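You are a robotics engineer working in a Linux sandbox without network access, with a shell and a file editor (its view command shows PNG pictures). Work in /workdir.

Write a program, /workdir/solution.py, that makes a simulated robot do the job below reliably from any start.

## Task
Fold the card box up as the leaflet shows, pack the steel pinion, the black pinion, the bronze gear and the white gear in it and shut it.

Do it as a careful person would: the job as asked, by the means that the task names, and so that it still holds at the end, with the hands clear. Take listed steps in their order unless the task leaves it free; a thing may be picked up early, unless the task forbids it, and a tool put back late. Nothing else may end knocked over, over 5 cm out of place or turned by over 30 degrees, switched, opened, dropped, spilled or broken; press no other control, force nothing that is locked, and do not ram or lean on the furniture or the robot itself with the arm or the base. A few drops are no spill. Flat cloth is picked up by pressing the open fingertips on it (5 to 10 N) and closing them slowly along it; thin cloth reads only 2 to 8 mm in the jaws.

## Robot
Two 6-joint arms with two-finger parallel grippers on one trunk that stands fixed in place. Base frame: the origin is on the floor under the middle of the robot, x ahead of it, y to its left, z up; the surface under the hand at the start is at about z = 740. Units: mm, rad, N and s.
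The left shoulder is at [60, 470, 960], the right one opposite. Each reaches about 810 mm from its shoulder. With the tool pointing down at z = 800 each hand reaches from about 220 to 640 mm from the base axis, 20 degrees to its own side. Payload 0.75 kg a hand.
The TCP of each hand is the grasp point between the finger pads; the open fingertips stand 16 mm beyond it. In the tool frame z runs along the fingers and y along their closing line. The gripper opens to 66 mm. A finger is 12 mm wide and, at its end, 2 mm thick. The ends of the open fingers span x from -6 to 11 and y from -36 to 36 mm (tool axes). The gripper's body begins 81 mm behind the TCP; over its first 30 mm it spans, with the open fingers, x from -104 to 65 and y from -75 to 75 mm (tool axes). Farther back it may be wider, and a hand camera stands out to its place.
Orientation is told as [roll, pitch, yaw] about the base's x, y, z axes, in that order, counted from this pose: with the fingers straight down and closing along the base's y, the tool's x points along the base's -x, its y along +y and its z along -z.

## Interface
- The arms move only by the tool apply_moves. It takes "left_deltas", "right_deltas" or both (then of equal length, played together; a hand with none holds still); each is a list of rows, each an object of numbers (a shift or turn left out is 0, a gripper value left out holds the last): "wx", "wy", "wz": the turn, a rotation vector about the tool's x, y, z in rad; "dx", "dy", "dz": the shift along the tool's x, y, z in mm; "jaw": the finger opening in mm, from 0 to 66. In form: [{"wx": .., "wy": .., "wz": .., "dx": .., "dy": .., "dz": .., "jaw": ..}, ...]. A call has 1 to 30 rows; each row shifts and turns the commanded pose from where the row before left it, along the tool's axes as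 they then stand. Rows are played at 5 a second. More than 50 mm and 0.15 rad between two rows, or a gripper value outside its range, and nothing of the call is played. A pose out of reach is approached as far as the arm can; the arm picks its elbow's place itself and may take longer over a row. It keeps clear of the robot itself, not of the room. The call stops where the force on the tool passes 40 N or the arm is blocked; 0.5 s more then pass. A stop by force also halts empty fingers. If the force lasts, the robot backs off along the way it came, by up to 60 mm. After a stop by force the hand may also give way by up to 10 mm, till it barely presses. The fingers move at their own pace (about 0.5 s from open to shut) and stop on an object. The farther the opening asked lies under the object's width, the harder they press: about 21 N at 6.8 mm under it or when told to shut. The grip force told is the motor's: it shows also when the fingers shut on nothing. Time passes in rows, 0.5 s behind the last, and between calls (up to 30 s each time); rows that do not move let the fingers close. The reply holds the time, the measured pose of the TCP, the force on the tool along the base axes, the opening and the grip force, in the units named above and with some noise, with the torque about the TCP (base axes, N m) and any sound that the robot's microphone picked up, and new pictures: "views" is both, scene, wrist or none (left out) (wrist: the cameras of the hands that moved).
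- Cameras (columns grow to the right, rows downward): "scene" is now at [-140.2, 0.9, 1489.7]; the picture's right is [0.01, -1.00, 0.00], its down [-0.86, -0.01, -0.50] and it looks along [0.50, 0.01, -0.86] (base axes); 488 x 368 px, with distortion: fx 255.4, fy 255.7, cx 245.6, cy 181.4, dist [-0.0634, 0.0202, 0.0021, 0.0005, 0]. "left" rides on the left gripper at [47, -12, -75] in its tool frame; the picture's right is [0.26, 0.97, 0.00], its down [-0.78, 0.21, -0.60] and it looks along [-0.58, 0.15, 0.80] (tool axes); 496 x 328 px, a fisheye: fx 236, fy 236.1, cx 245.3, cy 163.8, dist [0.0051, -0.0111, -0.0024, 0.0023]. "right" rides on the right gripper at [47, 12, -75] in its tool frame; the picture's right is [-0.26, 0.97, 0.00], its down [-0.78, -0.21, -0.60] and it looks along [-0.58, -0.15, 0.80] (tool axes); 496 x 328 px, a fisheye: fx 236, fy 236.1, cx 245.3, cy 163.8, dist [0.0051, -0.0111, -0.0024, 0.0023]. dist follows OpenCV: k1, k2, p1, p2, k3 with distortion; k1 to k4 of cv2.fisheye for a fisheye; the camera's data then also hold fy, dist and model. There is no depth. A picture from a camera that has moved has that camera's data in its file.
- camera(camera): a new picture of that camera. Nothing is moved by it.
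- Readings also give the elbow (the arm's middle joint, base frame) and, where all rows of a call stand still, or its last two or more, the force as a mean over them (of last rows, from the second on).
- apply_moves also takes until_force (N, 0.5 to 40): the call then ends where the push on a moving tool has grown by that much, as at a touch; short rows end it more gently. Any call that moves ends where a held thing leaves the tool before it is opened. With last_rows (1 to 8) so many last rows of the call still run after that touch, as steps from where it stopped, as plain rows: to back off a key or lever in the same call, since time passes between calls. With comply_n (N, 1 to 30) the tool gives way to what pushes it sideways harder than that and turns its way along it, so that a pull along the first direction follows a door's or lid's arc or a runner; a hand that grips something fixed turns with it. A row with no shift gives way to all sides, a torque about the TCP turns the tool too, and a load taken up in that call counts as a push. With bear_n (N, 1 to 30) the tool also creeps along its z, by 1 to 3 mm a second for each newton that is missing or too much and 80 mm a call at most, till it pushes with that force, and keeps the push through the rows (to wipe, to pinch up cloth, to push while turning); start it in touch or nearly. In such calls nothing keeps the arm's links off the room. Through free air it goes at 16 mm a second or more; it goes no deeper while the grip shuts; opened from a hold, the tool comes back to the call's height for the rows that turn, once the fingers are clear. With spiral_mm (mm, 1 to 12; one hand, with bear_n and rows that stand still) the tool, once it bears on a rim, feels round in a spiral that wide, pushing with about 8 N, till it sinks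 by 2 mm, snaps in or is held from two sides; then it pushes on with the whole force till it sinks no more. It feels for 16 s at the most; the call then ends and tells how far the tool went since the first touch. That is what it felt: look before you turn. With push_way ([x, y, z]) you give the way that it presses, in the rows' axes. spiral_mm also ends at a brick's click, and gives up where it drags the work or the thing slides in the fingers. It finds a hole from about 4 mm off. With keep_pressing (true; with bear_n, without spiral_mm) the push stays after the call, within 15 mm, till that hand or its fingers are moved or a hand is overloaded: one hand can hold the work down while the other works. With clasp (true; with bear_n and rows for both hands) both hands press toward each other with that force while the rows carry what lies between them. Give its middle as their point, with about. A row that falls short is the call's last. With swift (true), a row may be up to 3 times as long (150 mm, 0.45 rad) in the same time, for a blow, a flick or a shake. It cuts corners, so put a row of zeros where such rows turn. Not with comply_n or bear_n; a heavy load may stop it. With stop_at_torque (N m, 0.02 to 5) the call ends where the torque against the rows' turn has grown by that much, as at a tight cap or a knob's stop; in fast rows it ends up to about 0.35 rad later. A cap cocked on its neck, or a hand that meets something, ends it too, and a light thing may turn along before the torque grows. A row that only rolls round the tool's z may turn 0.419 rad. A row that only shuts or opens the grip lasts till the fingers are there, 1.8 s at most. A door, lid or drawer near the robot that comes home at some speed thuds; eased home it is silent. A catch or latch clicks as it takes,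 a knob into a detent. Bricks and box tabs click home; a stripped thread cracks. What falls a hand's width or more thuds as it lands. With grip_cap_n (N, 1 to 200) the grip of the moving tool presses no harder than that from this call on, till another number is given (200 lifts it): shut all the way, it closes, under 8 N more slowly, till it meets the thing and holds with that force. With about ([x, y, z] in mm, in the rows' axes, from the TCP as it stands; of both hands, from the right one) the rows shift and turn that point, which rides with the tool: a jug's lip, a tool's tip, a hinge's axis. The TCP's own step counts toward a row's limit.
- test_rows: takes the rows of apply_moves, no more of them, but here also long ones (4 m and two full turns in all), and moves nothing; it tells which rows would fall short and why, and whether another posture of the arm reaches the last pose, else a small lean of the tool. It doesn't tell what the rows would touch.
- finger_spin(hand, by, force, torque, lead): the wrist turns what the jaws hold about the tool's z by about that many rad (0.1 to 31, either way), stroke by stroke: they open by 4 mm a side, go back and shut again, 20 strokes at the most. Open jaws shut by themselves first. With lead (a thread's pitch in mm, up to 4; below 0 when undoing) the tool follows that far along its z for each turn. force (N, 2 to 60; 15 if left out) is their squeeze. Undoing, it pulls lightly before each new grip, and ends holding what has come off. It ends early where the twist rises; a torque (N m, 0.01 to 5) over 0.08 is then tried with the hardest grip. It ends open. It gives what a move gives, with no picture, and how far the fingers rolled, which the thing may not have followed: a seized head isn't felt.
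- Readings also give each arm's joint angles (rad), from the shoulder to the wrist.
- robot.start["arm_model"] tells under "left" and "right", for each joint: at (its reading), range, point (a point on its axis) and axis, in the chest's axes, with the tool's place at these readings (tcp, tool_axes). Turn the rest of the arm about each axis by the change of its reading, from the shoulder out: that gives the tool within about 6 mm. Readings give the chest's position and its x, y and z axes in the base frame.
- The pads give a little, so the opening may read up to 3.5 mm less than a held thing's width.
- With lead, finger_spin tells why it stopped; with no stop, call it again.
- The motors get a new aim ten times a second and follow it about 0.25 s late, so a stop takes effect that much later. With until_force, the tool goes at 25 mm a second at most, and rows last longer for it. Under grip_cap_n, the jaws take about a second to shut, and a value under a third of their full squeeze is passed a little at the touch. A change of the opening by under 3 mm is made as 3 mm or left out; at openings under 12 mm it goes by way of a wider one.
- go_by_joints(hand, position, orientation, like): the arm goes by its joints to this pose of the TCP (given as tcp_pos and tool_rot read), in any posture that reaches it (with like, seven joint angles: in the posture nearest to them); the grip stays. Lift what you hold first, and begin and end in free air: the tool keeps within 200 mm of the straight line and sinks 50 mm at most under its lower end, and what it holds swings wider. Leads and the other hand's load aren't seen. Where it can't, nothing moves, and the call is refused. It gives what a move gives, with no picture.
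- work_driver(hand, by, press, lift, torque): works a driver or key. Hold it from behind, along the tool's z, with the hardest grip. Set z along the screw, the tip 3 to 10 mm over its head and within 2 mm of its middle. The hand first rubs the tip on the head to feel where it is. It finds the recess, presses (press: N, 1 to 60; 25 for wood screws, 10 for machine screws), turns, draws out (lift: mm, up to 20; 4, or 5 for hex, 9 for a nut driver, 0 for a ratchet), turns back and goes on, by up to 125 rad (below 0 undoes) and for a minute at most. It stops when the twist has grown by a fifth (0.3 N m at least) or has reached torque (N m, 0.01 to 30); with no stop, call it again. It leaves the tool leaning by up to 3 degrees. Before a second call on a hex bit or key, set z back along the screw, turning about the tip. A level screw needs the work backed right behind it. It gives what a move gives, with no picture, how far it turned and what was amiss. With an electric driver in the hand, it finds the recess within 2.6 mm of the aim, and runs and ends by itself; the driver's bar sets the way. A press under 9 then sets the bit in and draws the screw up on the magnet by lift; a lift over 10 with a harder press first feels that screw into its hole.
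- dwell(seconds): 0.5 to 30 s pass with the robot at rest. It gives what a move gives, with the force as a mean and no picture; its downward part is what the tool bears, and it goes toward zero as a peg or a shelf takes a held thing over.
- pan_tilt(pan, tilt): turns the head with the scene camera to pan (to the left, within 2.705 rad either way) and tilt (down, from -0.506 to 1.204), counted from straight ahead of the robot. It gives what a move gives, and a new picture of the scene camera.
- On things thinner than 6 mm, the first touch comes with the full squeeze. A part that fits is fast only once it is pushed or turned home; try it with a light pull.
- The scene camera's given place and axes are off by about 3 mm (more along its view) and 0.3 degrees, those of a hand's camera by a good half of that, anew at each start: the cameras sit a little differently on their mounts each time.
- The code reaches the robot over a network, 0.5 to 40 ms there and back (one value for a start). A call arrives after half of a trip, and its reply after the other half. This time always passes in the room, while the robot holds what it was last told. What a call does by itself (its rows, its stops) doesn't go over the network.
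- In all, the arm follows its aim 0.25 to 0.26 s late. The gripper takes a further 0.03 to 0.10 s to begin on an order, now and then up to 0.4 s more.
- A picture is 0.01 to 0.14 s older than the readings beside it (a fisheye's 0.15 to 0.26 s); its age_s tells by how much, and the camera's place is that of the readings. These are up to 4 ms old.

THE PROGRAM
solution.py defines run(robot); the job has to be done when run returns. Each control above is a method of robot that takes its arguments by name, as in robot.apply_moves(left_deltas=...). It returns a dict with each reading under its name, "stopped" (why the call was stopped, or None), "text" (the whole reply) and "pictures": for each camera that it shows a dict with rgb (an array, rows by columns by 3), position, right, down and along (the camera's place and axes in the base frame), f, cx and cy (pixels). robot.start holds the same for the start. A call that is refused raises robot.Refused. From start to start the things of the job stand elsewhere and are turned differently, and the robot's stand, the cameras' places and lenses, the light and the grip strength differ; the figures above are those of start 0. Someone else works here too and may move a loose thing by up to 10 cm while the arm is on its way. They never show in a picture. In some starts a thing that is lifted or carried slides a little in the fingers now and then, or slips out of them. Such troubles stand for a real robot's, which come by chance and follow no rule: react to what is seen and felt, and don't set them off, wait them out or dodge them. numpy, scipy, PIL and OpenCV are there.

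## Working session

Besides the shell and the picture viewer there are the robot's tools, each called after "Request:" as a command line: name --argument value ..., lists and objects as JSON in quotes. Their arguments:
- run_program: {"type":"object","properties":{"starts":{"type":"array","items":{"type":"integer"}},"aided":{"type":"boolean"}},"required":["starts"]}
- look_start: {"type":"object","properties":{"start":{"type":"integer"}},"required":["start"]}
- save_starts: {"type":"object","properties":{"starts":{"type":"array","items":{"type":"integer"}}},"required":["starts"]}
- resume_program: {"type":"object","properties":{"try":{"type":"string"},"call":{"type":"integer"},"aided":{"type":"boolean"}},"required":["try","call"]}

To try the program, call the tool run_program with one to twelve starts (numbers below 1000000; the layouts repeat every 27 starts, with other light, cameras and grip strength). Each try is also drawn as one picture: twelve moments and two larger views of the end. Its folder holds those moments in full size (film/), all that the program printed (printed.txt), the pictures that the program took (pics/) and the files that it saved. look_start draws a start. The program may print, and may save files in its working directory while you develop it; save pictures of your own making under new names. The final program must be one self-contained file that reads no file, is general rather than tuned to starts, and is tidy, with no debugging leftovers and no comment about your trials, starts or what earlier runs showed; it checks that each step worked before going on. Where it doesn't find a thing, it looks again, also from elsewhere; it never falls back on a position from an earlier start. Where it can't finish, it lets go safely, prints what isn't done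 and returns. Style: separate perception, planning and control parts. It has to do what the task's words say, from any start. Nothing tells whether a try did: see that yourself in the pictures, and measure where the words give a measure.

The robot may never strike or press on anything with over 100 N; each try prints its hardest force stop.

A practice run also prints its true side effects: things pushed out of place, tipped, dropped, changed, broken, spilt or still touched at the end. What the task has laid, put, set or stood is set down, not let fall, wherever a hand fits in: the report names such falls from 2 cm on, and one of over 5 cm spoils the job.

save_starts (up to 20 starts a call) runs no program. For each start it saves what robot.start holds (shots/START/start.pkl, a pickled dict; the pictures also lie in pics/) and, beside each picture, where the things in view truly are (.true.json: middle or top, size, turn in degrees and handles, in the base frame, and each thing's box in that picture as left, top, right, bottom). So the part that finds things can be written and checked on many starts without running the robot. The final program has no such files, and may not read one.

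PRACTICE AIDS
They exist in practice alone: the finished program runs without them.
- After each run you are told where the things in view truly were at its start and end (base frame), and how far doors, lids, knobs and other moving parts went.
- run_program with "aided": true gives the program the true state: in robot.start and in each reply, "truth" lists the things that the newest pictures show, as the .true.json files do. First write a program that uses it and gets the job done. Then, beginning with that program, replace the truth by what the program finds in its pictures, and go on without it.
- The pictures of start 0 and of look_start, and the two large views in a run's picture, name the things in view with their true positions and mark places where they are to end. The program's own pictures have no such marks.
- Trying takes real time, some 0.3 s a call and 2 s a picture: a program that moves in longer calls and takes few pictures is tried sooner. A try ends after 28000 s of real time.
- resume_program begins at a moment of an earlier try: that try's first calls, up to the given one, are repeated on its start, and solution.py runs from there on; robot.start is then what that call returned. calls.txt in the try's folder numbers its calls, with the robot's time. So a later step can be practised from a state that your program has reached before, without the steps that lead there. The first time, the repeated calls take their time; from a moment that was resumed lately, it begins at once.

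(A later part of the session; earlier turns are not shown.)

```bash
cd /workdir; cat src/d_plan.py; ls runs/077_start1033; cat runs/077_start1033/printed.txt; cat mont.py; cat tmp/strip.py
```

```text
# ----------------------------------------------------------------------------
# Planning: where the hands, the box and the gears go
# ----------------------------------------------------------------------------
SIDES = {"near": -1, "far": 1}
ENDS = {"front": -1, "back": 1}
# Places of the box at which both arms can work on a panel, clear of the robot's base plate.
WORK = {"near": (408, 45, 0), "far": (354, -80, 0), "front": (375, -45, 0), "back": (375, 45, 0),
        "lid": (360, 14, 0)}
# Per side wall: attitude of the prying hand (a low corner of its fingertip leads), holder's lean.
PRYING = {"near": (attitude(105, 8, 15), 33), "far": (attitude(78, -12, 21), 28)}
SWEPT = {"near": 152, "far": 148}  # how far the fingertip has to go for a side to stay upright
# Rolling the inner wall over: front wall's angle, bend beyond it, fingertip's distance from the
# crease, lean, force and drag. Then drawing it in while its tabs scrape: y, lean, force and lift.
ROLL = ((70, 28, 20, 22, 3), (88, 32, 18, 24, 5), (90, 48, 17, 26, 8), (90, 62, 17, 26, 10),
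        (88, 76, 17, 26, 11), (86, 90, 17, 24, 11), (85, 104, 19, 22, 10), (86, 118, 23, 20, 9, 2),
        (88, 132, 28, 16, 7, 3), (90, 142, 32, 16, 5, 3), (90, 144, 38, 16, 4, 2), (90, 144, 48, 10, 3, 2))
PULL = ((-54, 8, 5, 2), (-61, 6, 9, 3), (-65, 4, 14, 4), (-68, 2, 18, 4), (-70, 0, 22, 4),
        (-72, -2, 25, 3), (-72, -3.5, 25, 0), (-72, -4.5, 12, 0), (-68, -5, 0, 0))
SLOTS = {"left": vec((32, 33), (-32, 33), (-32, -24), (32, -24)),
         "right": vec((32, -24), (-32, -24), (-32, 33), (32, 33))}
GEAR_COUNT = 4
DISC = 11.0  # how thick a gear is beside its hub
REACH = 580.0  # from the shoulder to the wrist
PACK_LEAN = 12
LOW, HIGH = 26.0, 78.0  # gears are carried so high: just clear of the others, and over a wall


def at(box, point, rotation, finger=None, jaw=None, push=None):
    """A step with the fingertips' middle, or the tip on the side `finger`, at a point of the
    box frame."""
    across = 0.0 if finger is None else np.sign(rotation[:, 1] @ finger) * jaw / 2
    force = None if push is None else box.pose[:3, :3] @ np.asarray(push, float)
    return Step(box.pose @ tip_pose(point, rotation, across), jaw, force)


def on(box, angles, panel, point):
    """Where a point of the flat blank is in the box frame with the creases at these angles."""
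    return apply(box.folded(angles).panel_frames()[panel], point)


def axes(closing, fingers):
    return np.array([np.cross(closing, fingers), closing, fingers]).T


def between(a, b, degrees):
    return a * np.cos(np.radians(degrees)) + b * np.sin(np.radians(degrees))


def swung(out, degrees):
    """Direction of a panel that lay along `out` and is raised, and the way that it moves."""
    return between(out, EZ, degrees), between(EZ, -out, degrees)


def leaning(hand, lean, lean_x=0.0):
    """Fingers closing along x and pointing away from the hand's own side, its bulk outward."""
    s = side_of(hand)
    return attitude(90 * s, lean_x, -lean * s)


def stretch(hand, pose):
    return np.linalg.norm(apply(pose, -200 * EZ) - shoulder(hand))


def home(hand):
    """Out of the head camera's sight of the work."""
    return tip_pose((300, 520 * side_of(hand), TABLE + 170), attitude(0))


def drawn_in(hand, pose, reach):
    """The pose, moved toward the shoulder as far as the arm's reach demands."""
    pose = pose.copy()
    while stretch(hand, pose) > reach:
        pose[:2, 3] += 5 * unit((shoulder(hand) - pose[:3, 3])[:2] * (0.3, 1))
    return pose


def way_home(hand, pose, box):
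    """Up and out along the fingers, then over all the card that stands on the hand's side."""
    card = placed(box, ...)[0]
    tip = apply(pose, TIP * EZ)
    top = max([TABLE + 75, *card[(card[:, 1] - tip[1]) * side_of(hand) > -30, 2]])
    out = frame(position=np.clip(top + 30 - tip[2], 0, 90) * unit(EZ - pose[:3, 2])) @ pose
    over, end = out.copy(), home(hand)
    over[2, 3] = max(out[2, 3], top + 45)
    end[2, 3] = max(end[2, 3], over[2, 3])
    return [drawn_in(hand, out, REACH + 12), drawn_in(hand, over, REACH + 12), Step(end, OPEN), home(hand)]


def viewpoint(hand, target, rotation, far):
    """A pose within reach from which the hand's camera looks at a target from so far away."""
    s = side_of(hand)
    camera, sight = vec(47, -12 * s, -75), unit((-0.58, 0.15 * s, 0.8))
    return drawn_in(hand, frame(rotation, target - rotation @ (camera + far * sight)), REACH - 20)


def survey_poses(hand, box):
    """Views of the blank with the wrist turned every way, which show up the arm's flaws."""
    s = side_of(hand)
    middle = np.maximum(apply(box.pose, (0, 60, 0)), (340, -np.inf, 0))
    views = ((0, -20, 0, 280, 20), (0, -20, 30, 240, 80), (90, 5, -15, 260, 20), (130, 10, -5, 260, -20),
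             (90, -15, 15, 300, 80), (0, 10, 10, 290, 20), (-45, -10, 15, 240, 20), (-90, 0, 26, 230, 20),
             (-70, -15, 5, 270, -10), (0, -10, 40, 250, 20))
    return [viewpoint(hand, middle + s * aside * EY, attitude(-s * heading, lean_x, -s * lean_y), far)
            for heading, lean_x, lean_y, far, aside in views]


def search_pose(box, hand):
    """From here the hand's camera sees into the tray and behind it, where the head cannot."""
    s = side_of(hand)
    return tip_pose(apply(box.pose, (130, 40 + 280 * s, 250)), attitude(-90 * s, 0, -15 * s))


def drag_pose(box, hand, spot, height):
    return tip_pose(apply(box.pose, (*spot, height)), leaning(hand, 15, -10))


def drag_spots(start, end):
    """A spot on the flat card for each hand that it can reach all the way."""
    def merit(hand, spot):
        poses = [drag_pose(box, hand, spot, 0) for box in (start, end)]
        room = min(min(pose[0, 3] - 245, REACH - stretch(hand, pose)) for pose in poses)
        return min(room, 15) - 0.05 * abs(spot[0]) + 0.02 * abs(spot[1])

    walled = max(start.angles["near side"], start.angles["far side"]) > 20
    rows = {"left": (150, 175, 200), "right": (-135,) if walled else (-30, -60, -110)}
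    return {hand: max(((x, y) for x in range(-60, 61, 15) for y in rows[hand]),
                      key=lambda spot: merit(hand, spot)) for hand in HANDS}


def swept_area(box):
    """All that the card covers on its way to and between the work places."""
    places = [box.place + share * (WORK["near"] - box.place) for share in np.linspace(0, 1, 8)]
    for a, b in (("near", "far"), ("far", "front"), ("front", "back"), ("back", "lid")):
        places += list(np.linspace(WORK[a], WORK[b], 5))
    return cKDTree(np.vstack([apply(Box(place).pose, BORDER)[:, :2] for place in places]))


def gear_attitude(hand, point, lean):
    """Fingers leaning away from the shoulder, toward a point."""
    way = unit(point - shoulder(hand)[:2])
    return attitude(np.degrees(np.arctan2(way[1], way[0])), *(lean * way))


def lean_of(rotation):
    return np.degrees(np.arccos(-rotation[2, 2]))


def gear_pose(point, height, rotation):
    """The fingertips' lowest edge so high over a point of the table."""
    lowest = min(1, lean_of(rotation) / 20) * TIP_X * rotation[:, 0]
    return tip_pose(vec(*point, TABLE + height) - lowest, rotation)


def reaches(hand, point, rotation, spare=10):
    """Whether a hand gets to a gear, and above it, with neither elbow nor wrist straight."""
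    poses = [gear_pose(point, height, rotation) for height in (DISC, 85)]
    limit = REACH - spare + max(0, lean_of(rotation) - 30)
    return all(stretch(hand, pose) < limit and inverse(hand, pose)[4] > 0.2 for pose in poses)


def picking_attitude(hand, gear):
    """The least lean at which a hand reaches a gear."""
    for lean in range(PACK_LEAN, 51, 2):
        if reaches(hand, gear, gear_attitude(hand, gear, lean)):
            return gear_attitude(hand, gear, lean)
    raise Failure("a gear is out of reach")


def gear_hand(point):
    return "left" if point[1] > 0 else "right"


def parking_spot(hand, gear, rotation, spots, room, area):
    """Of the bare spots that the card never comes to, a roomy one near the hand's far corner."""
    x, y = (spots * (1, side_of(hand))).T
    usable = (x < 582) & (y > 300) & (y < 522) & (area.query(spots)[0] > 52)
    cost = np.hypot(x - 560, y - 460) + 4 * np.maximum(0, 62 - room)
    for spot in spots[usable][np.argsort(cost[usable])]:
        if all(reaches(hand, point, rotation) for point in np.linspace(spot, gear, 7)[:-1]):
            return spot
    raise Failure("no room to set a gear aside")


def free_slot(slots, taken):
    """The first slot that has room for a gear, or else the roomiest."""
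    return max(slots, key=lambda slot: min([50, *(np.linalg.norm(slot - other) for other in taken)]))


def is_astray(spot):
    """Whether a gear in the tray lies between the slots, with room for the fingers round it."""
    return np.linalg.norm(SLOTS["right"] - spot, axis=1).min() > 18 and np.abs(spot - (0, 3)).max() < 43


def packing_way(box, hand, gear, slot):
    """(point, height) from a gear to its slot: low over the table, round the lid, over a wall."""
    lane = [(185, 250), (178, 110), (135, 35)] if hand == "left" else [(slot[0], -128)]
    *lane, spot = (apply(box.pose, (*point, 0))[:2] for point in (*lane, slot))
    way = [gear] + [point for point in lane[:-1] if point[1] < gear[1]] + lane[-1:]
    return [(point, LOW) for point in way] + [(way[-1], HIGH), (spot, HIGH)]


def ear_grip(box, side, end, angle, jaw, high=30, force=0.0):
    """The fingers across an ear from above, with the ear folded to this angle."""
    out, away = SIDES[side] * EX, ENDS[end] * EY
    up, inward = swung(out, np.interp(angle, (0, 45), (box.angles[f"{side} side"], 90)))
    fingers = between(-up, between(away, inward, max(angle, 10)), 8 if side == "near" else 5)
    closing = SIDES[side] * np.cross(between(away, inward, max(angle, 10)), up)
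    point = 81.5 * out + 78.2 * away + 1.5 * EZ + high * up + 45 * between(away, inward, angle)
    return at(box, point, axes(closing, fingers), jaw=jaw, push=force * between(away, inward, angle + 90))


def rolled(box, front, bend):
    """The inner wall's frame when it is bent by `bend` from the front wall."""
    rim = min(90, 0.58 * bend)
    return box.folded({"front": front, "rim": rim, "inner": bend - rim}).panel_frames()["inner"]


def roll_finger(box, front, bend, radius, lean, force, drag=0.0, back=0.0):
    """The leading fingertip on the inner wall, so far from its crease."""
    wall = rolled(box, front, bend)
    return at(box, apply(wall, (0, -141.4 - radius, -back)), attitude(0, -5, lean), EY, OPEN,
              force * wall[:3, 2] - drag * wall[:3, 1])


def over_rim(box, bend):
    """One finger keeps the front wall upright while the other rests on the inner wall."""
    return astride(box, apply(rolled(box, 90, bend), (0, -163.4, 0)), vec(0, -84, 30))


def lid_carry(box, back, lid):
    """The lower finger under the flap, with the back wall and the lid at these angles."""
    rotation = attitude(0, -10, -np.interp(back + lid, (55, 110), (35, 25)))
    inward = rotation[:, 2] if back + lid < 60 else -swung(EY, back + lid)[0]
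    edge = on(box, {"back": back, "lid": lid}, "flap", (0, 330, 0))
    return at(box, edge + 32 * inward, rotation, EY, np.interp(back, (40, 70), (OPEN, 28)))


def wing_grip(box, side, angle, jaw, along=115):
    """The fingers across a wing from the flap's end. They fold it to this angle and keep the
    lid steep enough for the wrist."""
    steeper = np.interp(angle, (30, 120), (0, max(0, 48 - box.angles["back"] - box.angles["lid"])))
    lid = box.folded({"back": box.angles["back"] + steeper}).panel_frames()["lid"]
    wing, normal = (lid[:3, :3] @ way for way in swung(SIDES[side] * EX, angle))
    lean = np.interp(angle, (60, 135), (8, 33 if side == "near" else 22))
    point = apply(lid, (77 * SIDES[side], 134.6 + along, CARD / 2)) + 33 * wing
    return at(box, point, axes(-normal, -between(lid[:3, 1], wing, lean)), jaw=jaw)


def flap_grip(box, angle, jaw, out=24):
    """The fingers across the flap, which they fold to this angle while they draw the lid back."""
    give = np.interp(angle, (40, 110), (0, 1))
    angles = {"flap": angle, "back": box.angles["back"] - 9 * give, "lid": box.angles["lid"] - 7 * give}
    flap = box.folded(angles).panel_frames()["flap"]
    fingers = -between(flap[:3, 1], -flap[:3, 0], np.interp(angle, (20, 110), (0, 25)))
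    return at(box, apply(flap, (0, 287.4 + out, CARD / 2)), axes(-flap[:3, 2], fingers), jaw=jaw)


def behind_lid(box, back, lid, up, gap=0.0):
    """The upper finger on the lid's outer face, so far up from its hinge."""
    point = on(box, {"back": back, "lid": lid}, "lid", (0, 134.6 + up, -gap))
    return at(box, point, attitude(0, -5, -60), -EY, 56, FREE)


def behind_wall(box, back, gap=0.0):
    """The shut fingers at the top of the back wall's outer face, or so far behind it and higher."""
    point = on(box, {"back": back}, "back", (0, 132, 0)) + gap * vec(0, 1, 0.5)
    return at(box, point, attitude(0, -5, -np.interp(back, (30, 42), (48, 57))), -EY, 0, FREE)


def astride(box, inner, outer, push=FREE):
    """One fingertip at each of two points in the box's middle plane, `inner` nearer its middle."""
    line = inner - outer
    lean = np.degrees(np.arctan(line[2] / line[1]))
    return at(box, inner, attitude(0, -5, lean), line, min(OPEN, np.linalg.norm(line)), push)


def over_hinge(box, lid):
    """One finger keeps the back wall upright while the other bends the lid down."""
    angles = {"back": 90, "lid": lid}
    return astride(box, on(box, angles, "lid", (0, 179.6, 0)),
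                   on(box, angles, "back", (0, 121.5, 0)), -8 * EY)


def over_flap(box, lid, flap, gap=0.0, push=FREE):
    """One finger holds the lid down while the other bends the flap in."""
    angles = {"back": 90, "lid": lid, "flap": flap}
    return astride(box, on(box, angles, "lid", (0, 250.6, -gap)),
                   on(box, angles, "flap", (0, 315.4, -gap)), push)


def on_lid(box, lid, lean=4):
    """One finger on the lid, the other clear of the front wall."""
    point = on(box, {"back": 90, "lid": lid}, "lid", (0, 250.6, 0))
    return at(box, point, attitude(0, -5, lean), EY, 62, FREE)
calls.txt
film
film.png
pics
printed.txt
solution.py
folding the far wing: no card is in the fingers
packing the gears: the gear is no longer there
packing the gears: the gear is no longer there
shutting the lid: stopped in row 2 (left hand): the force on the tool passed its limit at 40 N (the readings are from after the stop); the commanded pose is now the measured one
shutting the lid: the front wall is not in the fingers
shutting the lid: the front wall is not in the fingers
shutting the lid: the front wall is not in the fingers
Not done: shutting the lid and all that follows it (it did not work in several tries).
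import sys, cv2, numpy as np, os
# usage: mont.py out cols scale rot180(0/1) files...
out=sys.argv[1]; cols=int(sys.argv[2]); s=float(sys.argv[3]); rot=int(sys.argv[4])
ims=[]
for f in sys.argv[5:]:
    im=cv2.imread(f)
    if rot and ('left' in os.path.basename(f) or 'right' in os.path.basename(f)): im=im[::-1,::-1]
    im=cv2.resize(im,None,fx=s,fy=s,interpolation=cv2.INTER_CUBIC if s>1 else cv2.INTER_AREA)
    cv2.putText(im,os.path.basename(f)[:-4],(3,14),0,0.5,(0,255,255),1)
    ims.append(im)
H=max(i.shape[0] for i in ims); W=max(i.shape[1] for i in ims)
ims=[cv2.copyMakeBorder(i,0,H-i.shape[0],0,W-i.shape[1],0) for i in ims]
while len(ims)%cols: ims.append(ims[0]*0)
cv2.imwrite(out,np.vstack([np.hstack(ims[r*cols:r*cols+cols]) for r in range(len(ims)//cols)]))
import cv2,glob,os,numpy as np,sys
P='/workdir/runs/'+sys.argv[1]+'/pics'; lo,hi=int(sys.argv[2]),int(sys.argv[3]); cols=5
fs=[f for f in sorted(glob.glob(P+'/*_scene.png')) if lo<=int(os.path.basename(f)[:3])<=hi]
ims=[]
for f in fs:
    im=cv2.imread(f)[125:245,140:330]
    im=cv2.resize(im,None,fx=1.6,fy=1.6,interpolation=cv2.INTER_CUBIC)
    cv2.putText(im,os.path.basename(f)[:3],(3,14),0,0.5,(0,0,255),1)
    ims.append(im)
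while len(ims)%cols: ims.append(ims[0]*0)
cv2.imwrite('/workdir/tmp/m1.png',np.vstack([np.hstack(ims[r*cols:r*cols+cols]) for r in range(len(ims)//cols)]))
```

```bash
cd /workdir; ls runs/077_start1033/pics | grep png | sed -n 30,75p | tr '\n' ' '; P=runs/077_start1033/pics; python3 mont.py tmp/m1.png 2 1.5 1 $P/450_right.png $P/463_right.png $P/476_right.png $(ls runs/077_start1032/pics/4*_right.png | head -1); head -c 1500 runs/077_start1033/calls.txt
```

```text
083_scene.png 085_left.png 104_scene.png 106_left.png 122_scene.png 124_right.png 138_scene.png 140_scene.png 150_scene.png 152_scene.png 162_scene.png 165_scene.png 208_scene.png 210_left.png 213_scene.png 223_scene.png 225_scene.png 234_scene.png 237_scene.png 273_scene.png 275_right.png 278_scene.png 287_scene.png 289_scene.png 327_scene.png 329_right.png 332_scene.png 341_scene.png 343_scene.png 383_scene.png 385_left.png 388_scene.png 428_scene.png 430_scene.png 448_scene.png 450_right.png 453_scene.png 461_scene.png 463_right.png 466_scene.png 474_scene.png 476_right.png 479_scene.png 500_scene.png 502_scene.png 525_scene.png 1 4.2 s apply_moves
2 4.9 s go_by_joints
3 5.7 s go_by_joints
4 6.8 s pan_tilt
5 6.9 s camera
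6 11.8 s apply_moves
7 11.9 s camera
8 14.2 s apply_moves
9 14.3 s camera
10 19.0 s apply_moves
11 19.1 s camera
12 21.8 s apply_moves
13 21.9 s camera
14 25.0 s apply_moves
15 25.1 s camera
16 29.4 s apply_moves
17 29.5 s camera
18 32.6 s apply_moves
19 32.7 s camera
20 35.4 s apply_moves
21 35.5 s camera
22 37.8 s apply_moves
23 37.9 s camera
24 41.8 s apply_moves
25 41.9 s camera
26 45.6 s apply_moves
27 50.4 s apply_moves
28 50.4 s camera
29 52.8 s apply_moves
30 52.8 s camera
31 57.6 s apply_moves
32 57.6 s camera
33 60.4 s apply_moves
34 60.4 s camera
35 63.6 s apply_moves
36 63.6 s camera
37 68.0 s apply_moves
38 68.0 s camera
39 71.2 s apply_moves
40 71.2 s camera
41 74.0 s apply_moves
42 74.0 s camera
43 76.4 s apply_moves
44 76.4 s camera
45 80.4 s apply_moves
46 80.4 s camera
47 84.2 s apply_moves
48 85.2 s pan_tilt
49 85.3 s camera
50 88.0 s camera
51 92.7 s apply_moves
52 92.8 s camera
53 94.3 s apply_moves
54 95.3 s apply_moves
55 96.4 s apply_moves
56 97.5 s apply_moves
57 98.9 s apply_moves
58 101.6 s apply_moves
59 102.6 s apply_moves
60 103.5 s apply_moves
61 104.5 s apply_moves
62 105.4 s apply_moves
63 106.5 s apply_moves
64 107.9 s apply_moves
65 109.0 s apply_moves
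66 110.2 s apply_moves
67 113.3 s apply_moves
68 113.3 s camera
69 118.4 s apply_moves
70 118.4 s camera
71 120.0 s apply_moves
72 121.0 s apply_moves
73 121.9 s apply_moves
74 123.0 s apply_moves
75 # NOTES (my own working notes)
```

View /workdir/tmp/m1.png

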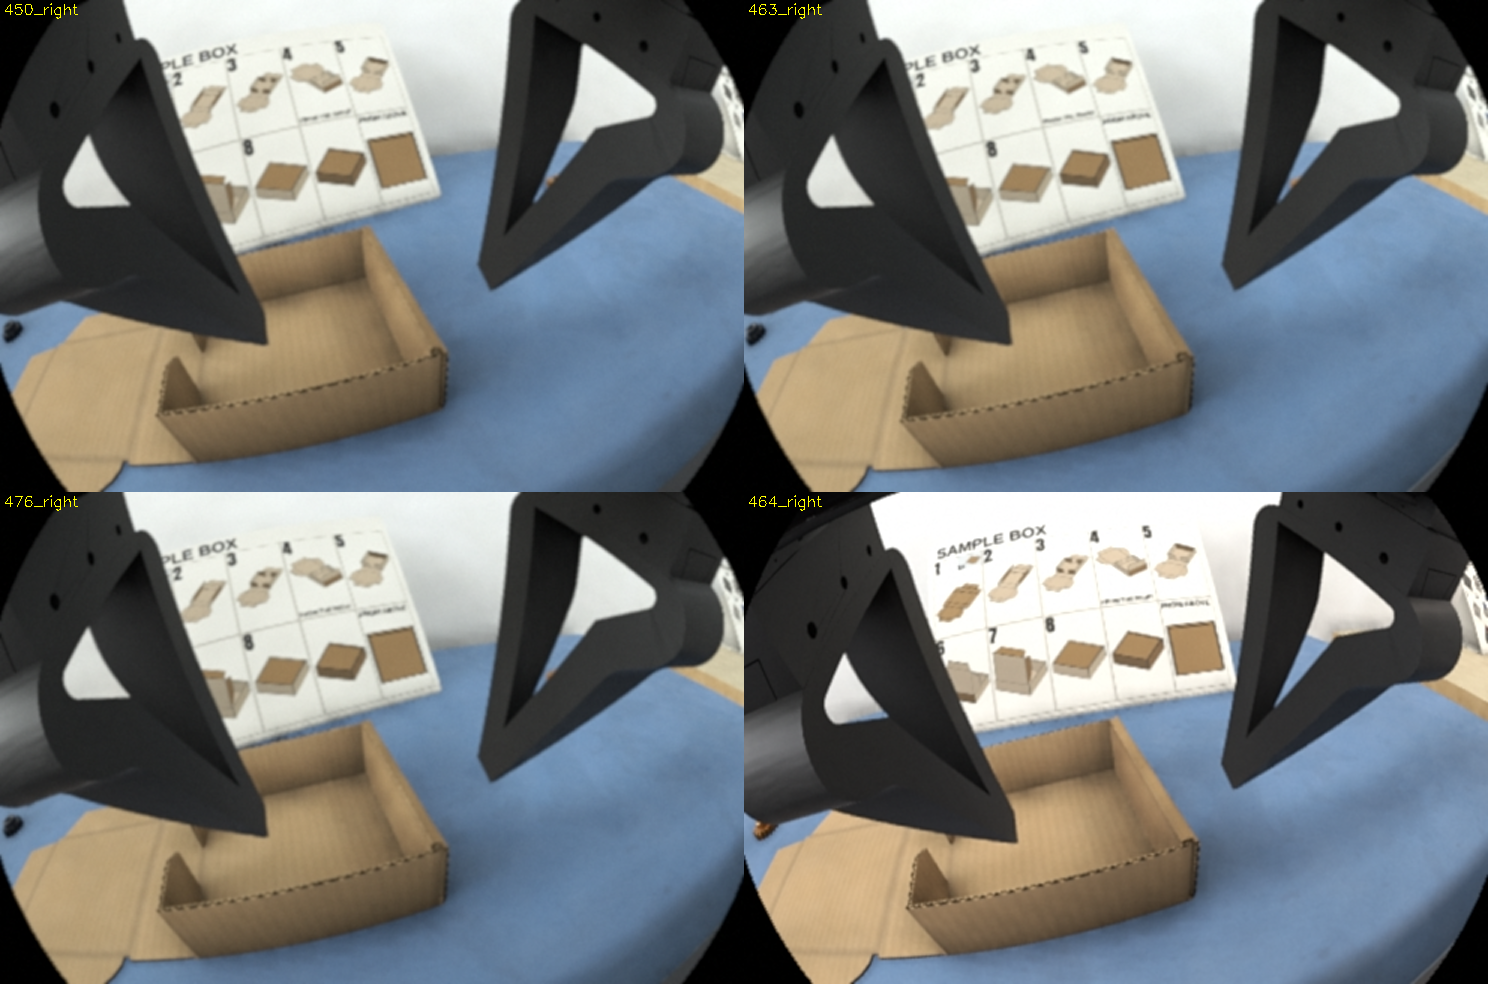

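```bash
cd /workdir; cat dev/full.py; cat dev/dbg.py; cat lg.sh; cat dev/inject.py
```

```text
# ---- dev helpers
import pickle, json, os, time, sys, traceback
np.set_printoptions(precision=1, suppress=True, linewidth=200)
TRUE_NAMES={'front':'front wall','rim':'wall top','inner':'inner wall','back':'back wall','lid':'lid','flap':'lid flap','far side':'right side','near side':'left side','far wing':'right lid wing','near wing':'left lid wing','far back ear':'right back ear','near back ear':'left back ear','far front ear':'right front ear','near front ear':'left front ear'}
SHORT={'front':'Fr','rim':'Rim','inner':'In','back':'Bk','lid':'Lid','flap':'Fl','far side':'fS','near side':'nS','far wing':'fW','near wing':'nW','far back ear':'fB','near back ear':'nB','far front ear':'fF','near front ear':'nF'}
GEARS=('steel pinion','black pinion','bronze gear','white gear')
DRY=False
def ints(v): return '('+','.join('%.0f'%x for x in v).replace('-0,','0,').replace('-0)','0)')+')'
class Spy:
    """counts calls, keeps the truth, writes log.txt"""
    def __init__(s, robot, n=0):
        s.r=robot; s.n=n; s.start=robot.start; s.Refused=robot.Refused; s.truth={}; s.fresh=set(); s.note(robot.start); s.job=None
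        s.f=open('log.txt','w'); s.last={}; s.pics=0; s.joints=[]; s.gauge=np.eye(4)
    def log(s,*a): print(*a,file=s.f,flush=True)
    def note(s, r):
        s.t=r.get('t',getattr(s,'t',0))
        if 'truth' in r:
            s.fresh=set()
            for t in r['truth']: s.truth[t['name']]=t; s.fresh.add(t['name'])
    def where(s):
        f=sys._getframe(2); o=[]
        while f:
            if isinstance(f.f_locals.get('self'),Job) and f.f_code.co_name not in('attempt','do','fold','<lambda>'): o.append('%s:%d'%(f.f_code.co_name,f.f_lineno))
            f=f.f_back
        return '<'.join(o[:2])
    def true_box(s):
        return s.gauge@table_frame(*s.place())
    def __getattr__(s, name):
        f=getattr(s.r,name)
        def g(**k):
            w=s.where(); r=f(**k); s.n+=1; s.note(r); job=s.job
            extra=[l for l in r['text'].split('\n') if not l.startswith(('t:','left_','right_','chest','head','truth','stops so far','left joints allow','right joints allow'))] if name!='camera' else []
            if name=='camera': s.pics+=1; name_='pic %s'%k['camera']
            else: name_=name if name!='apply_moves' else ''
            o='#%d %s %s'%(s.n,w,name_)
            P=s.true_box() if 'card box' in s.truth else job.box.pose if job.box is not None else np.eye(4)
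            for h in HANDS:
                a=job.rig.arms[h]
                if h+'_deltas' in k or (name=='dwell' and a.pose[2,3]<TABLE+160):
                    q=inverse(h,read_pose(r,h)); inv=np.linalg.inv(P); t=apply(inv@forward(h,q,a.flaws),(TIP_X,0,TIP)); g=apply(inv@a.target,(TIP_X,0,TIP))
                    o+=' %s%s e%s F%s j%.0f'%(h[0].upper(),ints(t),ints(t-g),ints(r[h+'_ft_force']),r[h+'_opening'])
                    s.joints.append(dict(n=s.n,hand=h,name=name,where=w,q=q,before=a.q.copy(),cmd=inverse(h,a.aim),goal=a.goal.copy(),lead=a.lead.copy(),bias=a.bias.copy(),push=a.push.copy(),rows=len(k.get(h+'_deltas',[])),force=r[h+'_ft_force']))
            print(o,s.changes(),' | '.join(extra)[:130],file=s.f,flush=True)
            return r
        return g
    def angles(s):
        return {k:s.truth['card box '+v]['now'] for k,v in TRUE_NAMES.items() if 'card box '+v in s.truth}
    def place(s):
        t=s.truth['card box']; c=np.array(t['centre'][:2]); yaw=np.radians(t['yaw'])
        A=[(0,0)];B=[c]
        for n,p in (('front wall',(0,-81.5)),('back wall',(0,81.5)),('left side',(-81.5,0)),('right side',(81.5,0))):
            if 'card box '+n in s.fresh: A.append(p); B.append(s.truth['card box '+n]['pivot'][:2])
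        if len(A)>2:
            A=np.array(A,float);B=np.array(B,float);a,b=A-A.mean(0),B-B.mean(0); yaw=np.arctan2((a[:,0]*b[:,1]-a[:,1]*b[:,0]).sum(),(a*b).sum())
            c=B.mean(0)-turn(EZ*yaw)[:2,:2]@A.mean(0)
        return vec(*c,yaw)
    def state(s):
        if 'card box' not in s.truth: return {}
        t=s.truth['card box']; p=s.place()
        o={'box':(p[0],p[1],np.degrees(p[2]),t.get('tilt',0))}
        o.update({SHORT[k]:(v,) for k,v in s.angles().items()})
        o.update({g[:2]:(*s.truth[g]['centre'],s.truth[g].get('tilt',0)) for g in GEARS if g in s.truth})
        return o
    def changes(s):
        o=[]
        for k,v in s.state().items():
            if k not in s.last or np.abs(np.subtract(v,s.last[k])).max()>=1.5: s.last[k]=v; o.append(k+(ints(v) if len(v)>1 else '=%.0f'%v))
        return ' '.join(o)
class Traced(Job):
    def __init__(s,robot):
        super().__init__(robot); robot.job=s; s.spy=robot; s.counts={}
    def save(s,name):
        d={k:v for k,v in s.__dict__.items() if k not in('rig','spy','scene','box','counts')}
        pickle.dump(dict(n=s.spy.n,job=d,box=(s.box.place,s.box.angles),arms={h:dict(a.__dict__) for h,a in s.rig.arms.items()},
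            rig={k:v for k,v in s.rig.__dict__.items() if k not in('robot','arms','reply') and not callable(v)},truth=s.spy.truth,gauge=s.spy.gauge),open('state_%03d.pkl'%s.spy.n,'wb'))
        s.spy.log('== %d t%.0f %s'%(s.spy.n,s.spy.t,name))
    def load(s,st):
        s.__dict__.update(st['job']); s.box=Box(*st['box']); s.rig.__dict__.update(st['rig']); s.spy.truth={**st['truth'],**s.spy.truth}; s.spy.gauge=st['gauge']
        for h,a in s.rig.arms.items(): a.anchored=True; a.__dict__.update(st['arms'][h])
        [s.__dict__.setdefault(k,v) for k,v in (('packed',[]),('tried',[]),('presses',0))]
    def attempt(s,name,action,done,*a,**k):
        def traced():
            s.save(name); s.counts[name]=s.counts.get(name,0)+1
            if name==STOP_AT or s.counts[name]>(MOST+5 if 'gears' in name else MOST): raise KeyboardInterrupt
            try: action()
            except Failure as e: s.spy.log('!! ',e); raise
        super().attempt(name,traced,done,*a,**k)
    def look(s,unsure=None):
        before=s.box; shots=[]; pic=s.rig.picture; err=None
        s.rig.picture=lambda *a,**k:(shots.append(pic(*a,**k)),seen.update({n:s.spy.truth[n] for n in s.spy.fresh}),shots[-1])[2]; seen={}
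        try: super().look(unsure)
        except Hopeless as e: err=e
        finally: del s.rig.picture
        true=s.spy.angles(); fresh={k:v for k,v in true.items() if 'card box '+TRUE_NAMES[k] in seen}; b=s.box; o='   LOOK (%.0f,%.0f,%.1f)'%(*b.place[:2],np.degrees(b.place[2])); place=None
        if true:
            if (s.spy.gauge==np.eye(4)).all(): s.spy.gauge=b.pose@np.linalg.inv(table_frame(*s.spy.place())); o+=' gauge%s'%ints(10*(b.place-s.spy.place())*(1,1,57))
            T=s.spy.true_box(); place=vec(*T[:2,3],np.arctan2(T[1,0],T[0,0])); d=b.place-place; o+=' err(%.1f,%.1f,%.1f)'%(*d[:2],np.degrees(d[2]))
        s.spy.log(o,' '.join('%s=%.0f%s'%(SHORT[k],v,'[%+.0f%s]'%(v-true[k],'' if k in fresh else '?') if k in true and abs(v-true[k])>3 else '') for k,v in b.angles.items() if abs(v)>0.5 or abs(true.get(k,0))>3),err or '')
        gears={g:apply(s.spy.gauge,s.spy.truth[g]['centre']) for g in GEARS if g in s.spy.truth}
        pickle.dump(dict(views=[{k:v for k,v in x.__dict__.items() if k in('pose','focal','centre','dist','fisheye','rgb','name','q','given')} for x in shots],gains=s.rig.gains,before=(before.place,before.angles),unsure=unsure,place=place,true=true,fresh=list(fresh),gears=gears,doing=s.doing),open('look_%03d.pkl'%s.spy.n,'wb'))
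        if USE_TRUTH: s.box=Box(place if np.abs(d*(1,1,100)).max()>3 else b.place,{**before.angles,**(unsure or {}),**fresh})
        elif err: raise err
USE_TRUTH=False
STOP_AT=None; MOST=3
def script(job):
    if STATE: job.look(); job.fold(); job.pack(); job.close()
    else: job.do()
def run(robot):
    st=min([pickle.load(open(f,'rb')) for f in STATE],key=lambda st:sum(np.abs(st['arms'][h]['q']-inverse(h,read_pose(robot.start,h))).sum() for h in HANDS)) if STATE else None
    spy=Spy(robot,st['n'] if st else 0); job=Traced(spy); t0=time.time()
    if st: job.load(st)
    try: script(job); print('DONE')
    except KeyboardInterrupt: print('stopped at',job.doing)
    except (Failure,Hopeless,robot.Refused) as e: print('Not done:',job.doing,e); job.give_up()
    except Exception: print(traceback.format_exc()[-500:].replace('^',''))
    spy.log('end'); pickle.dump(spy.joints,open('joints.pkl','wb'))
    try: job.save('end')
    except Exception as e: print('no end state',repr(e)[:80])
    print('calls',spy.n,'pics',spy.pics,'t %.0f real %.0f'%(spy.t,time.time()-t0),{k.split(' ',1)[1]:v for k,v in job.counts.items() if v>1})

def hand_cloud(jaw):
    P=[]
    def box(x0,x1,y0,y1,z0,z1,s=8):
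        g=[np.linspace(a,b,max(2,int(abs(b-a)/s)+1)) for a,b in((x0,x1),(y0,y1),(z0,z1))]
        G=np.stack(np.meshgrid(*g,indexing='ij'),-1); m=np.zeros(G.shape[:3],bool); m[[0,-1]]=1; m[:,[0,-1]]=1; m[:,:,[0,-1]]=1; P.append(G[m])
    for z in np.linspace(16,-75,24):
        x0=np.interp(-z,[-16,52],[0,-30]); x1=np.interp(-z,[-16,52],[9,28]); yi=np.interp(-z,[-16,55],[0,5]); yo=np.interp(-z,[-16,30,55],[2,21,25])
        for s in (1,-1): box(x0,x1,s*(jaw/2+yi),s*(jaw/2+yo),z,z,6)
    box(-30,20,-76,76,-75,-125); box(-104,-45,-25,25,-88,-132); box(38,62,-25,25,-71,-92); box(-35,35,-35,35,-125,-230); box(-70,-30,-20,20,-110,-140)
    return np.vstack(P)
#!/bin/bash
# lg.sh run from to : compact log between call numbers
awk -v a=$2 -v b=$3 '/^#/{n=substr($1,2)+0} n>=a&&n<=b' runs/$1*/log.txt | sed -E 's/(left|right) joints allow a turn about the tool.s z of: \[[^]]*\]( \| )?//g; s/<[a-z_]+:[0-9]+//; s/the commanded pose is now.*//; s/ +$//' | grep -v "pic scene$" | cut -c1-190

# spoil first tries on purpose, to exercise the retry branches
USED=set(); GROUP=[None]
def once(k):
    first=k not in USED; USED.add(k); return first
def tuck_flap_(job):
    first=once('tuck')
    if first and GROUP[0] in (0,2): raise Failure('INJECTED before tuck')
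    Job.tuck_flap(job)
    if first and GROUP[0]==1: raise Failure('INJECTED after tuck')
Traced.tuck_flap=tuck_flap_
play0=Rig.play
def play_(rig,paths,*a,**k):
    if GROUP[0]==2 and k.get('together') and sys._getframe(1).f_code.co_name=='roll_front' and once('roll'): raise Failure('INJECTED before pull')
    return play0(rig,paths,*a,**k)
Rig.play=play_
def script(job):
    GROUP[0]=2
    print('group',GROUP[0]); job.spy.log('group',GROUP[0])
    if STATE: job.look(); job.fold(); job.pack(); job.close()
    else: job.do()
def GROUP_ONE(job): return int(abs(job.rig.reply['left_tcp_pos'][1]*10))%2
```

```bash
cd /workdir; for d in runs/06[3-9]_* runs/07*; do if [ -f $d/log.txt ]; then echo "$d $(grep -o 'heard[^|]*' $d/log.txt | tr '\n' ';' | cut -c1-150)"; fi; done | head -90
```

```text
runs/063_start1 heard: click, click;
runs/063_start11 heard: click, click;
runs/063_start14 heard: click, click;
runs/063_start20 heard: click, click;
runs/063_start24 heard: click, click;
runs/063_start3 heard: click, click;
runs/063_start5 heard: click, click;
runs/063_start8 
runs/064_start1 
runs/065_start0 heard: click, click;
runs/065_start115 heard: click, click;
runs/065_start144 heard: click, click;
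runs/065_start172 heard: click, click;
runs/065_start201 heard: click, click;
runs/065_start229 heard: click, click;
runs/065_start258 heard: click, click;
runs/065_start286 heard: click, click;
runs/065_start29 heard: click, click;
runs/065_start314 heard: click, click;
runs/065_start58 heard: click, click;
runs/065_start87 heard: click, click;
runs/066_start11 heard: click, click;
runs/066_start115 heard: click, click;
runs/066_start18 heard: click, click;
runs/066_start19 heard: click, click;
runs/066_start21 heard: click, click;
runs/066_start22 heard: click, click;
runs/066_start229 heard: click, click;
runs/066_start23 heard: click, click;
runs/066_start25 heard: click, click;
runs/066_start26 heard: click, click;
runs/066_start286 heard: click, click;
runs/066_start8 heard: click, click;
runs/067_start172 heard: click, click;
runs/067_start22 heard: click, click;
runs/067_start229 heard: click, click;
runs/067_start30 heard: click, click;
runs/067_start32 heard: click, click;
runs/067_start41 heard: click, click;
runs/067_start47 heard: click, click;
runs/067_start51 heard: click, click;
runs/067_start55 heard: click, click;
runs/067_start63 heard: click, click;
runs/067_start77 heard: click, click;
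runs/067_start8 heard: click, click;
runs/068_start335 
runs/068_start336 
runs/068_start337 
runs/068_start338 
runs/068_start339 
runs/068_start340 
runs/068_start341 
runs/068_start342 
runs/068_start343 
runs/068_start344 
runs/068_start345 
runs/068_start63 
runs/069_start335 heard: click, click;
runs/069_start336 heard: click, click;
runs/069_start337 heard: click, click;
runs/069_start338 heard: click, click;
runs/069_start339 heard: click, click;
runs/069_start340 
runs/069_start341 
runs/069_start342 heard: click, click;
runs/069_start343 heard: click, click;
runs/069_start344 heard: click, click;
runs/069_start345 heard: click, click;
runs/069_start63 
runs/070_start340 heard: click, click;
runs/070_start341 heard: click, click;
runs/070_start345 heard: click, click;
runs/070_start346 heard: click, click;
runs/070_start347 heard: click, click;
runs/070_start348 heard: click, click;
runs/072_start1002 heard: click, click;
runs/072_start1003 heard: click, click;
runs/072_start1005 heard: click, click;
runs/072_start1010 heard: click, click;
runs/073_start1002 
runs/074_start1002 
runs/074_start1005 
runs/074_start1010 
runs/076_start1007 heard: click, click;
runs/076_start1016 heard: click, click;
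runs/076_start1019 heard: click, click;
runs/076_start30 heard: click, click;
```

```bash
cd /workdir; n=$(grep -n "locking the front" runs/076_start1016/log.txt | head -1 | cut -d: -f1); sed -n "$n,+24p" runs/076_start1016/log.txt | sed -E 's/<[a-z_]+:[0-9]+//' | cut -c1-200; grep -n "" runs/077_start1033/calls.txt | sed -n 428,480p | cut -d: -f2 | tr '\n' ';'
```

```text
== 387 t724 locking the front wall
#388 approach:1249  L(2,64,110) e(2,3,-0) F(-7,7,3) j0  
#389 approach:1250 pic scene  
#390 hold:1271  L(2,23,16) e(2,2,0) F(2,-1,4) j0  
#391 hold:1272  L(0,25,6) e(0,3,-1) F(0,2,11) j0  
#392 hold:1273  L(0,25,6) e(0,0,-0) F(6,-7,22) j0  
#393 roll_front:1621  R(0,-180,42) e(0,0,2) F(-8,-5,3) j66  
#394 roll_front:1630  L(0,25,6) e(-1,1,-0) F(5,0,25) j0 R(0,-78,10) e(0,-1,-2) F(-8,-9,4) j66 Fr=88 Rim=97 In=48 fS=90 nS=90 fF=90 nF=90 
#395 roll_front:1633  L(0,27,6) e(-1,2,-0) F(3,-6,25) j0 R(0,-101,12) e(-1,-1,-0) F(-8,-12,3) j66 Rim=79 In=100 
#396 roll_front:1634  R(2,-82,107) e(1,-2,-1) F(9,10,-4) j66  
#397 lock_front:1645  R(0,-77,66) e(-2,0,0) F(2,2,3) j20  
#398 lock_front:1646  R(-1,-78,59) e(-2,-1,-1) F(-10,-11,8) j20  heard: click, click
#399 lock_front:1648  R(-1,-78,58) e(0,0,-1) F(9,10,16) j20 Rim=88 In=91 
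#400 lock_front:1648  R(-1,-78,58) e(0,0,-1) F(-4,-4,14) j20 Rim=91 In=88 
#401 lock_front:1648  R(-1,-77,57) e(0,0,-2) F(4,5,23) j20  
#402 let_go:1283  R(-2,-78,60) e(-1,0,1) F(6,5,-4) j20  
#403 let_go:1285  R(-70,-556,173) e(2,1,3) F(1,1,-6) j66  
#404 let_go:1283  L(4,23,9) e(4,-1,3) F(0,0,-4) j0  
#405 let_go:1285  L(-84,484,171) e(-1,2,1) F(9,0,-1) j66  
#406 look:1231 pic scene  
#407 peek:1221  R(-123,-49,127) e(0,-1,-2) F(-2,-12,-1) j66  
#408 peek:1221 pic right  
#409 peek:1222  R(-69,-559,168) e(1,-1,-2) F(-8,3,-2) j66  
   LOOK (377,37,-0.5) err(0.4,0.6,0.3) Fr=89 Rim=90 In=90 fS=90 fB=88 fF=83[-7?] nS=90 nB=88 nF=87 
== 409 t781 raising the back wall
428 818.5 s camera;429 819.6 s apply_moves;430 820.8 s apply_moves;431 822.1 s apply_moves;432 823.5 s apply_moves;433 824.8 s apply_moves;434 826.2 s apply_moves;435 831.0 s apply_moves;436 831.0 s camera;437 836.8 s apply_moves;438 836.8 s camera;439 841.2 s apply_moves;440 846.6 s apply_moves;441 846.6 s camera;442 847.8 s apply_moves;443 848.7 s apply_moves;444 850.3 s apply_moves;445 851.4 s apply_moves;446 854.2 s apply_moves;447 855.1 s apply_moves;448 856.1 s apply_moves;449 857.0 s apply_moves;450 859.2 s apply_moves;451 860.5 s apply_moves;452 862.5 s apply_moves;453 867.6 s apply_moves;454 868.4 s apply_moves;455 874.9 s dwell;456 877.5 s apply_moves;457 878.4 s apply_moves;458 879.5 s apply_moves;459 883.5 s apply_moves;460 884.6 s apply_moves;461 889.2 s apply_moves;462 889.2 s camera;463 894.5 s apply_moves;464 894.5 s camera;465 895.9 s apply_moves;466 897.1 s apply_moves;467 898.2 s apply_moves;468 901.0 s apply_moves;469 901.9 s apply_moves;470 902.9 s apply_moves;471 904.4 s apply_moves;472 910.4 s apply_moves;473 911.4 s apply_moves;474 912.2 s apply_moves;475 924.7 s dwell;476 925.9 s apply_moves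;477 927.0 s apply_moves;478 928.2 s apply_moves;479 929.4 s apply_moves;480 930.5 s apply_moves;
```

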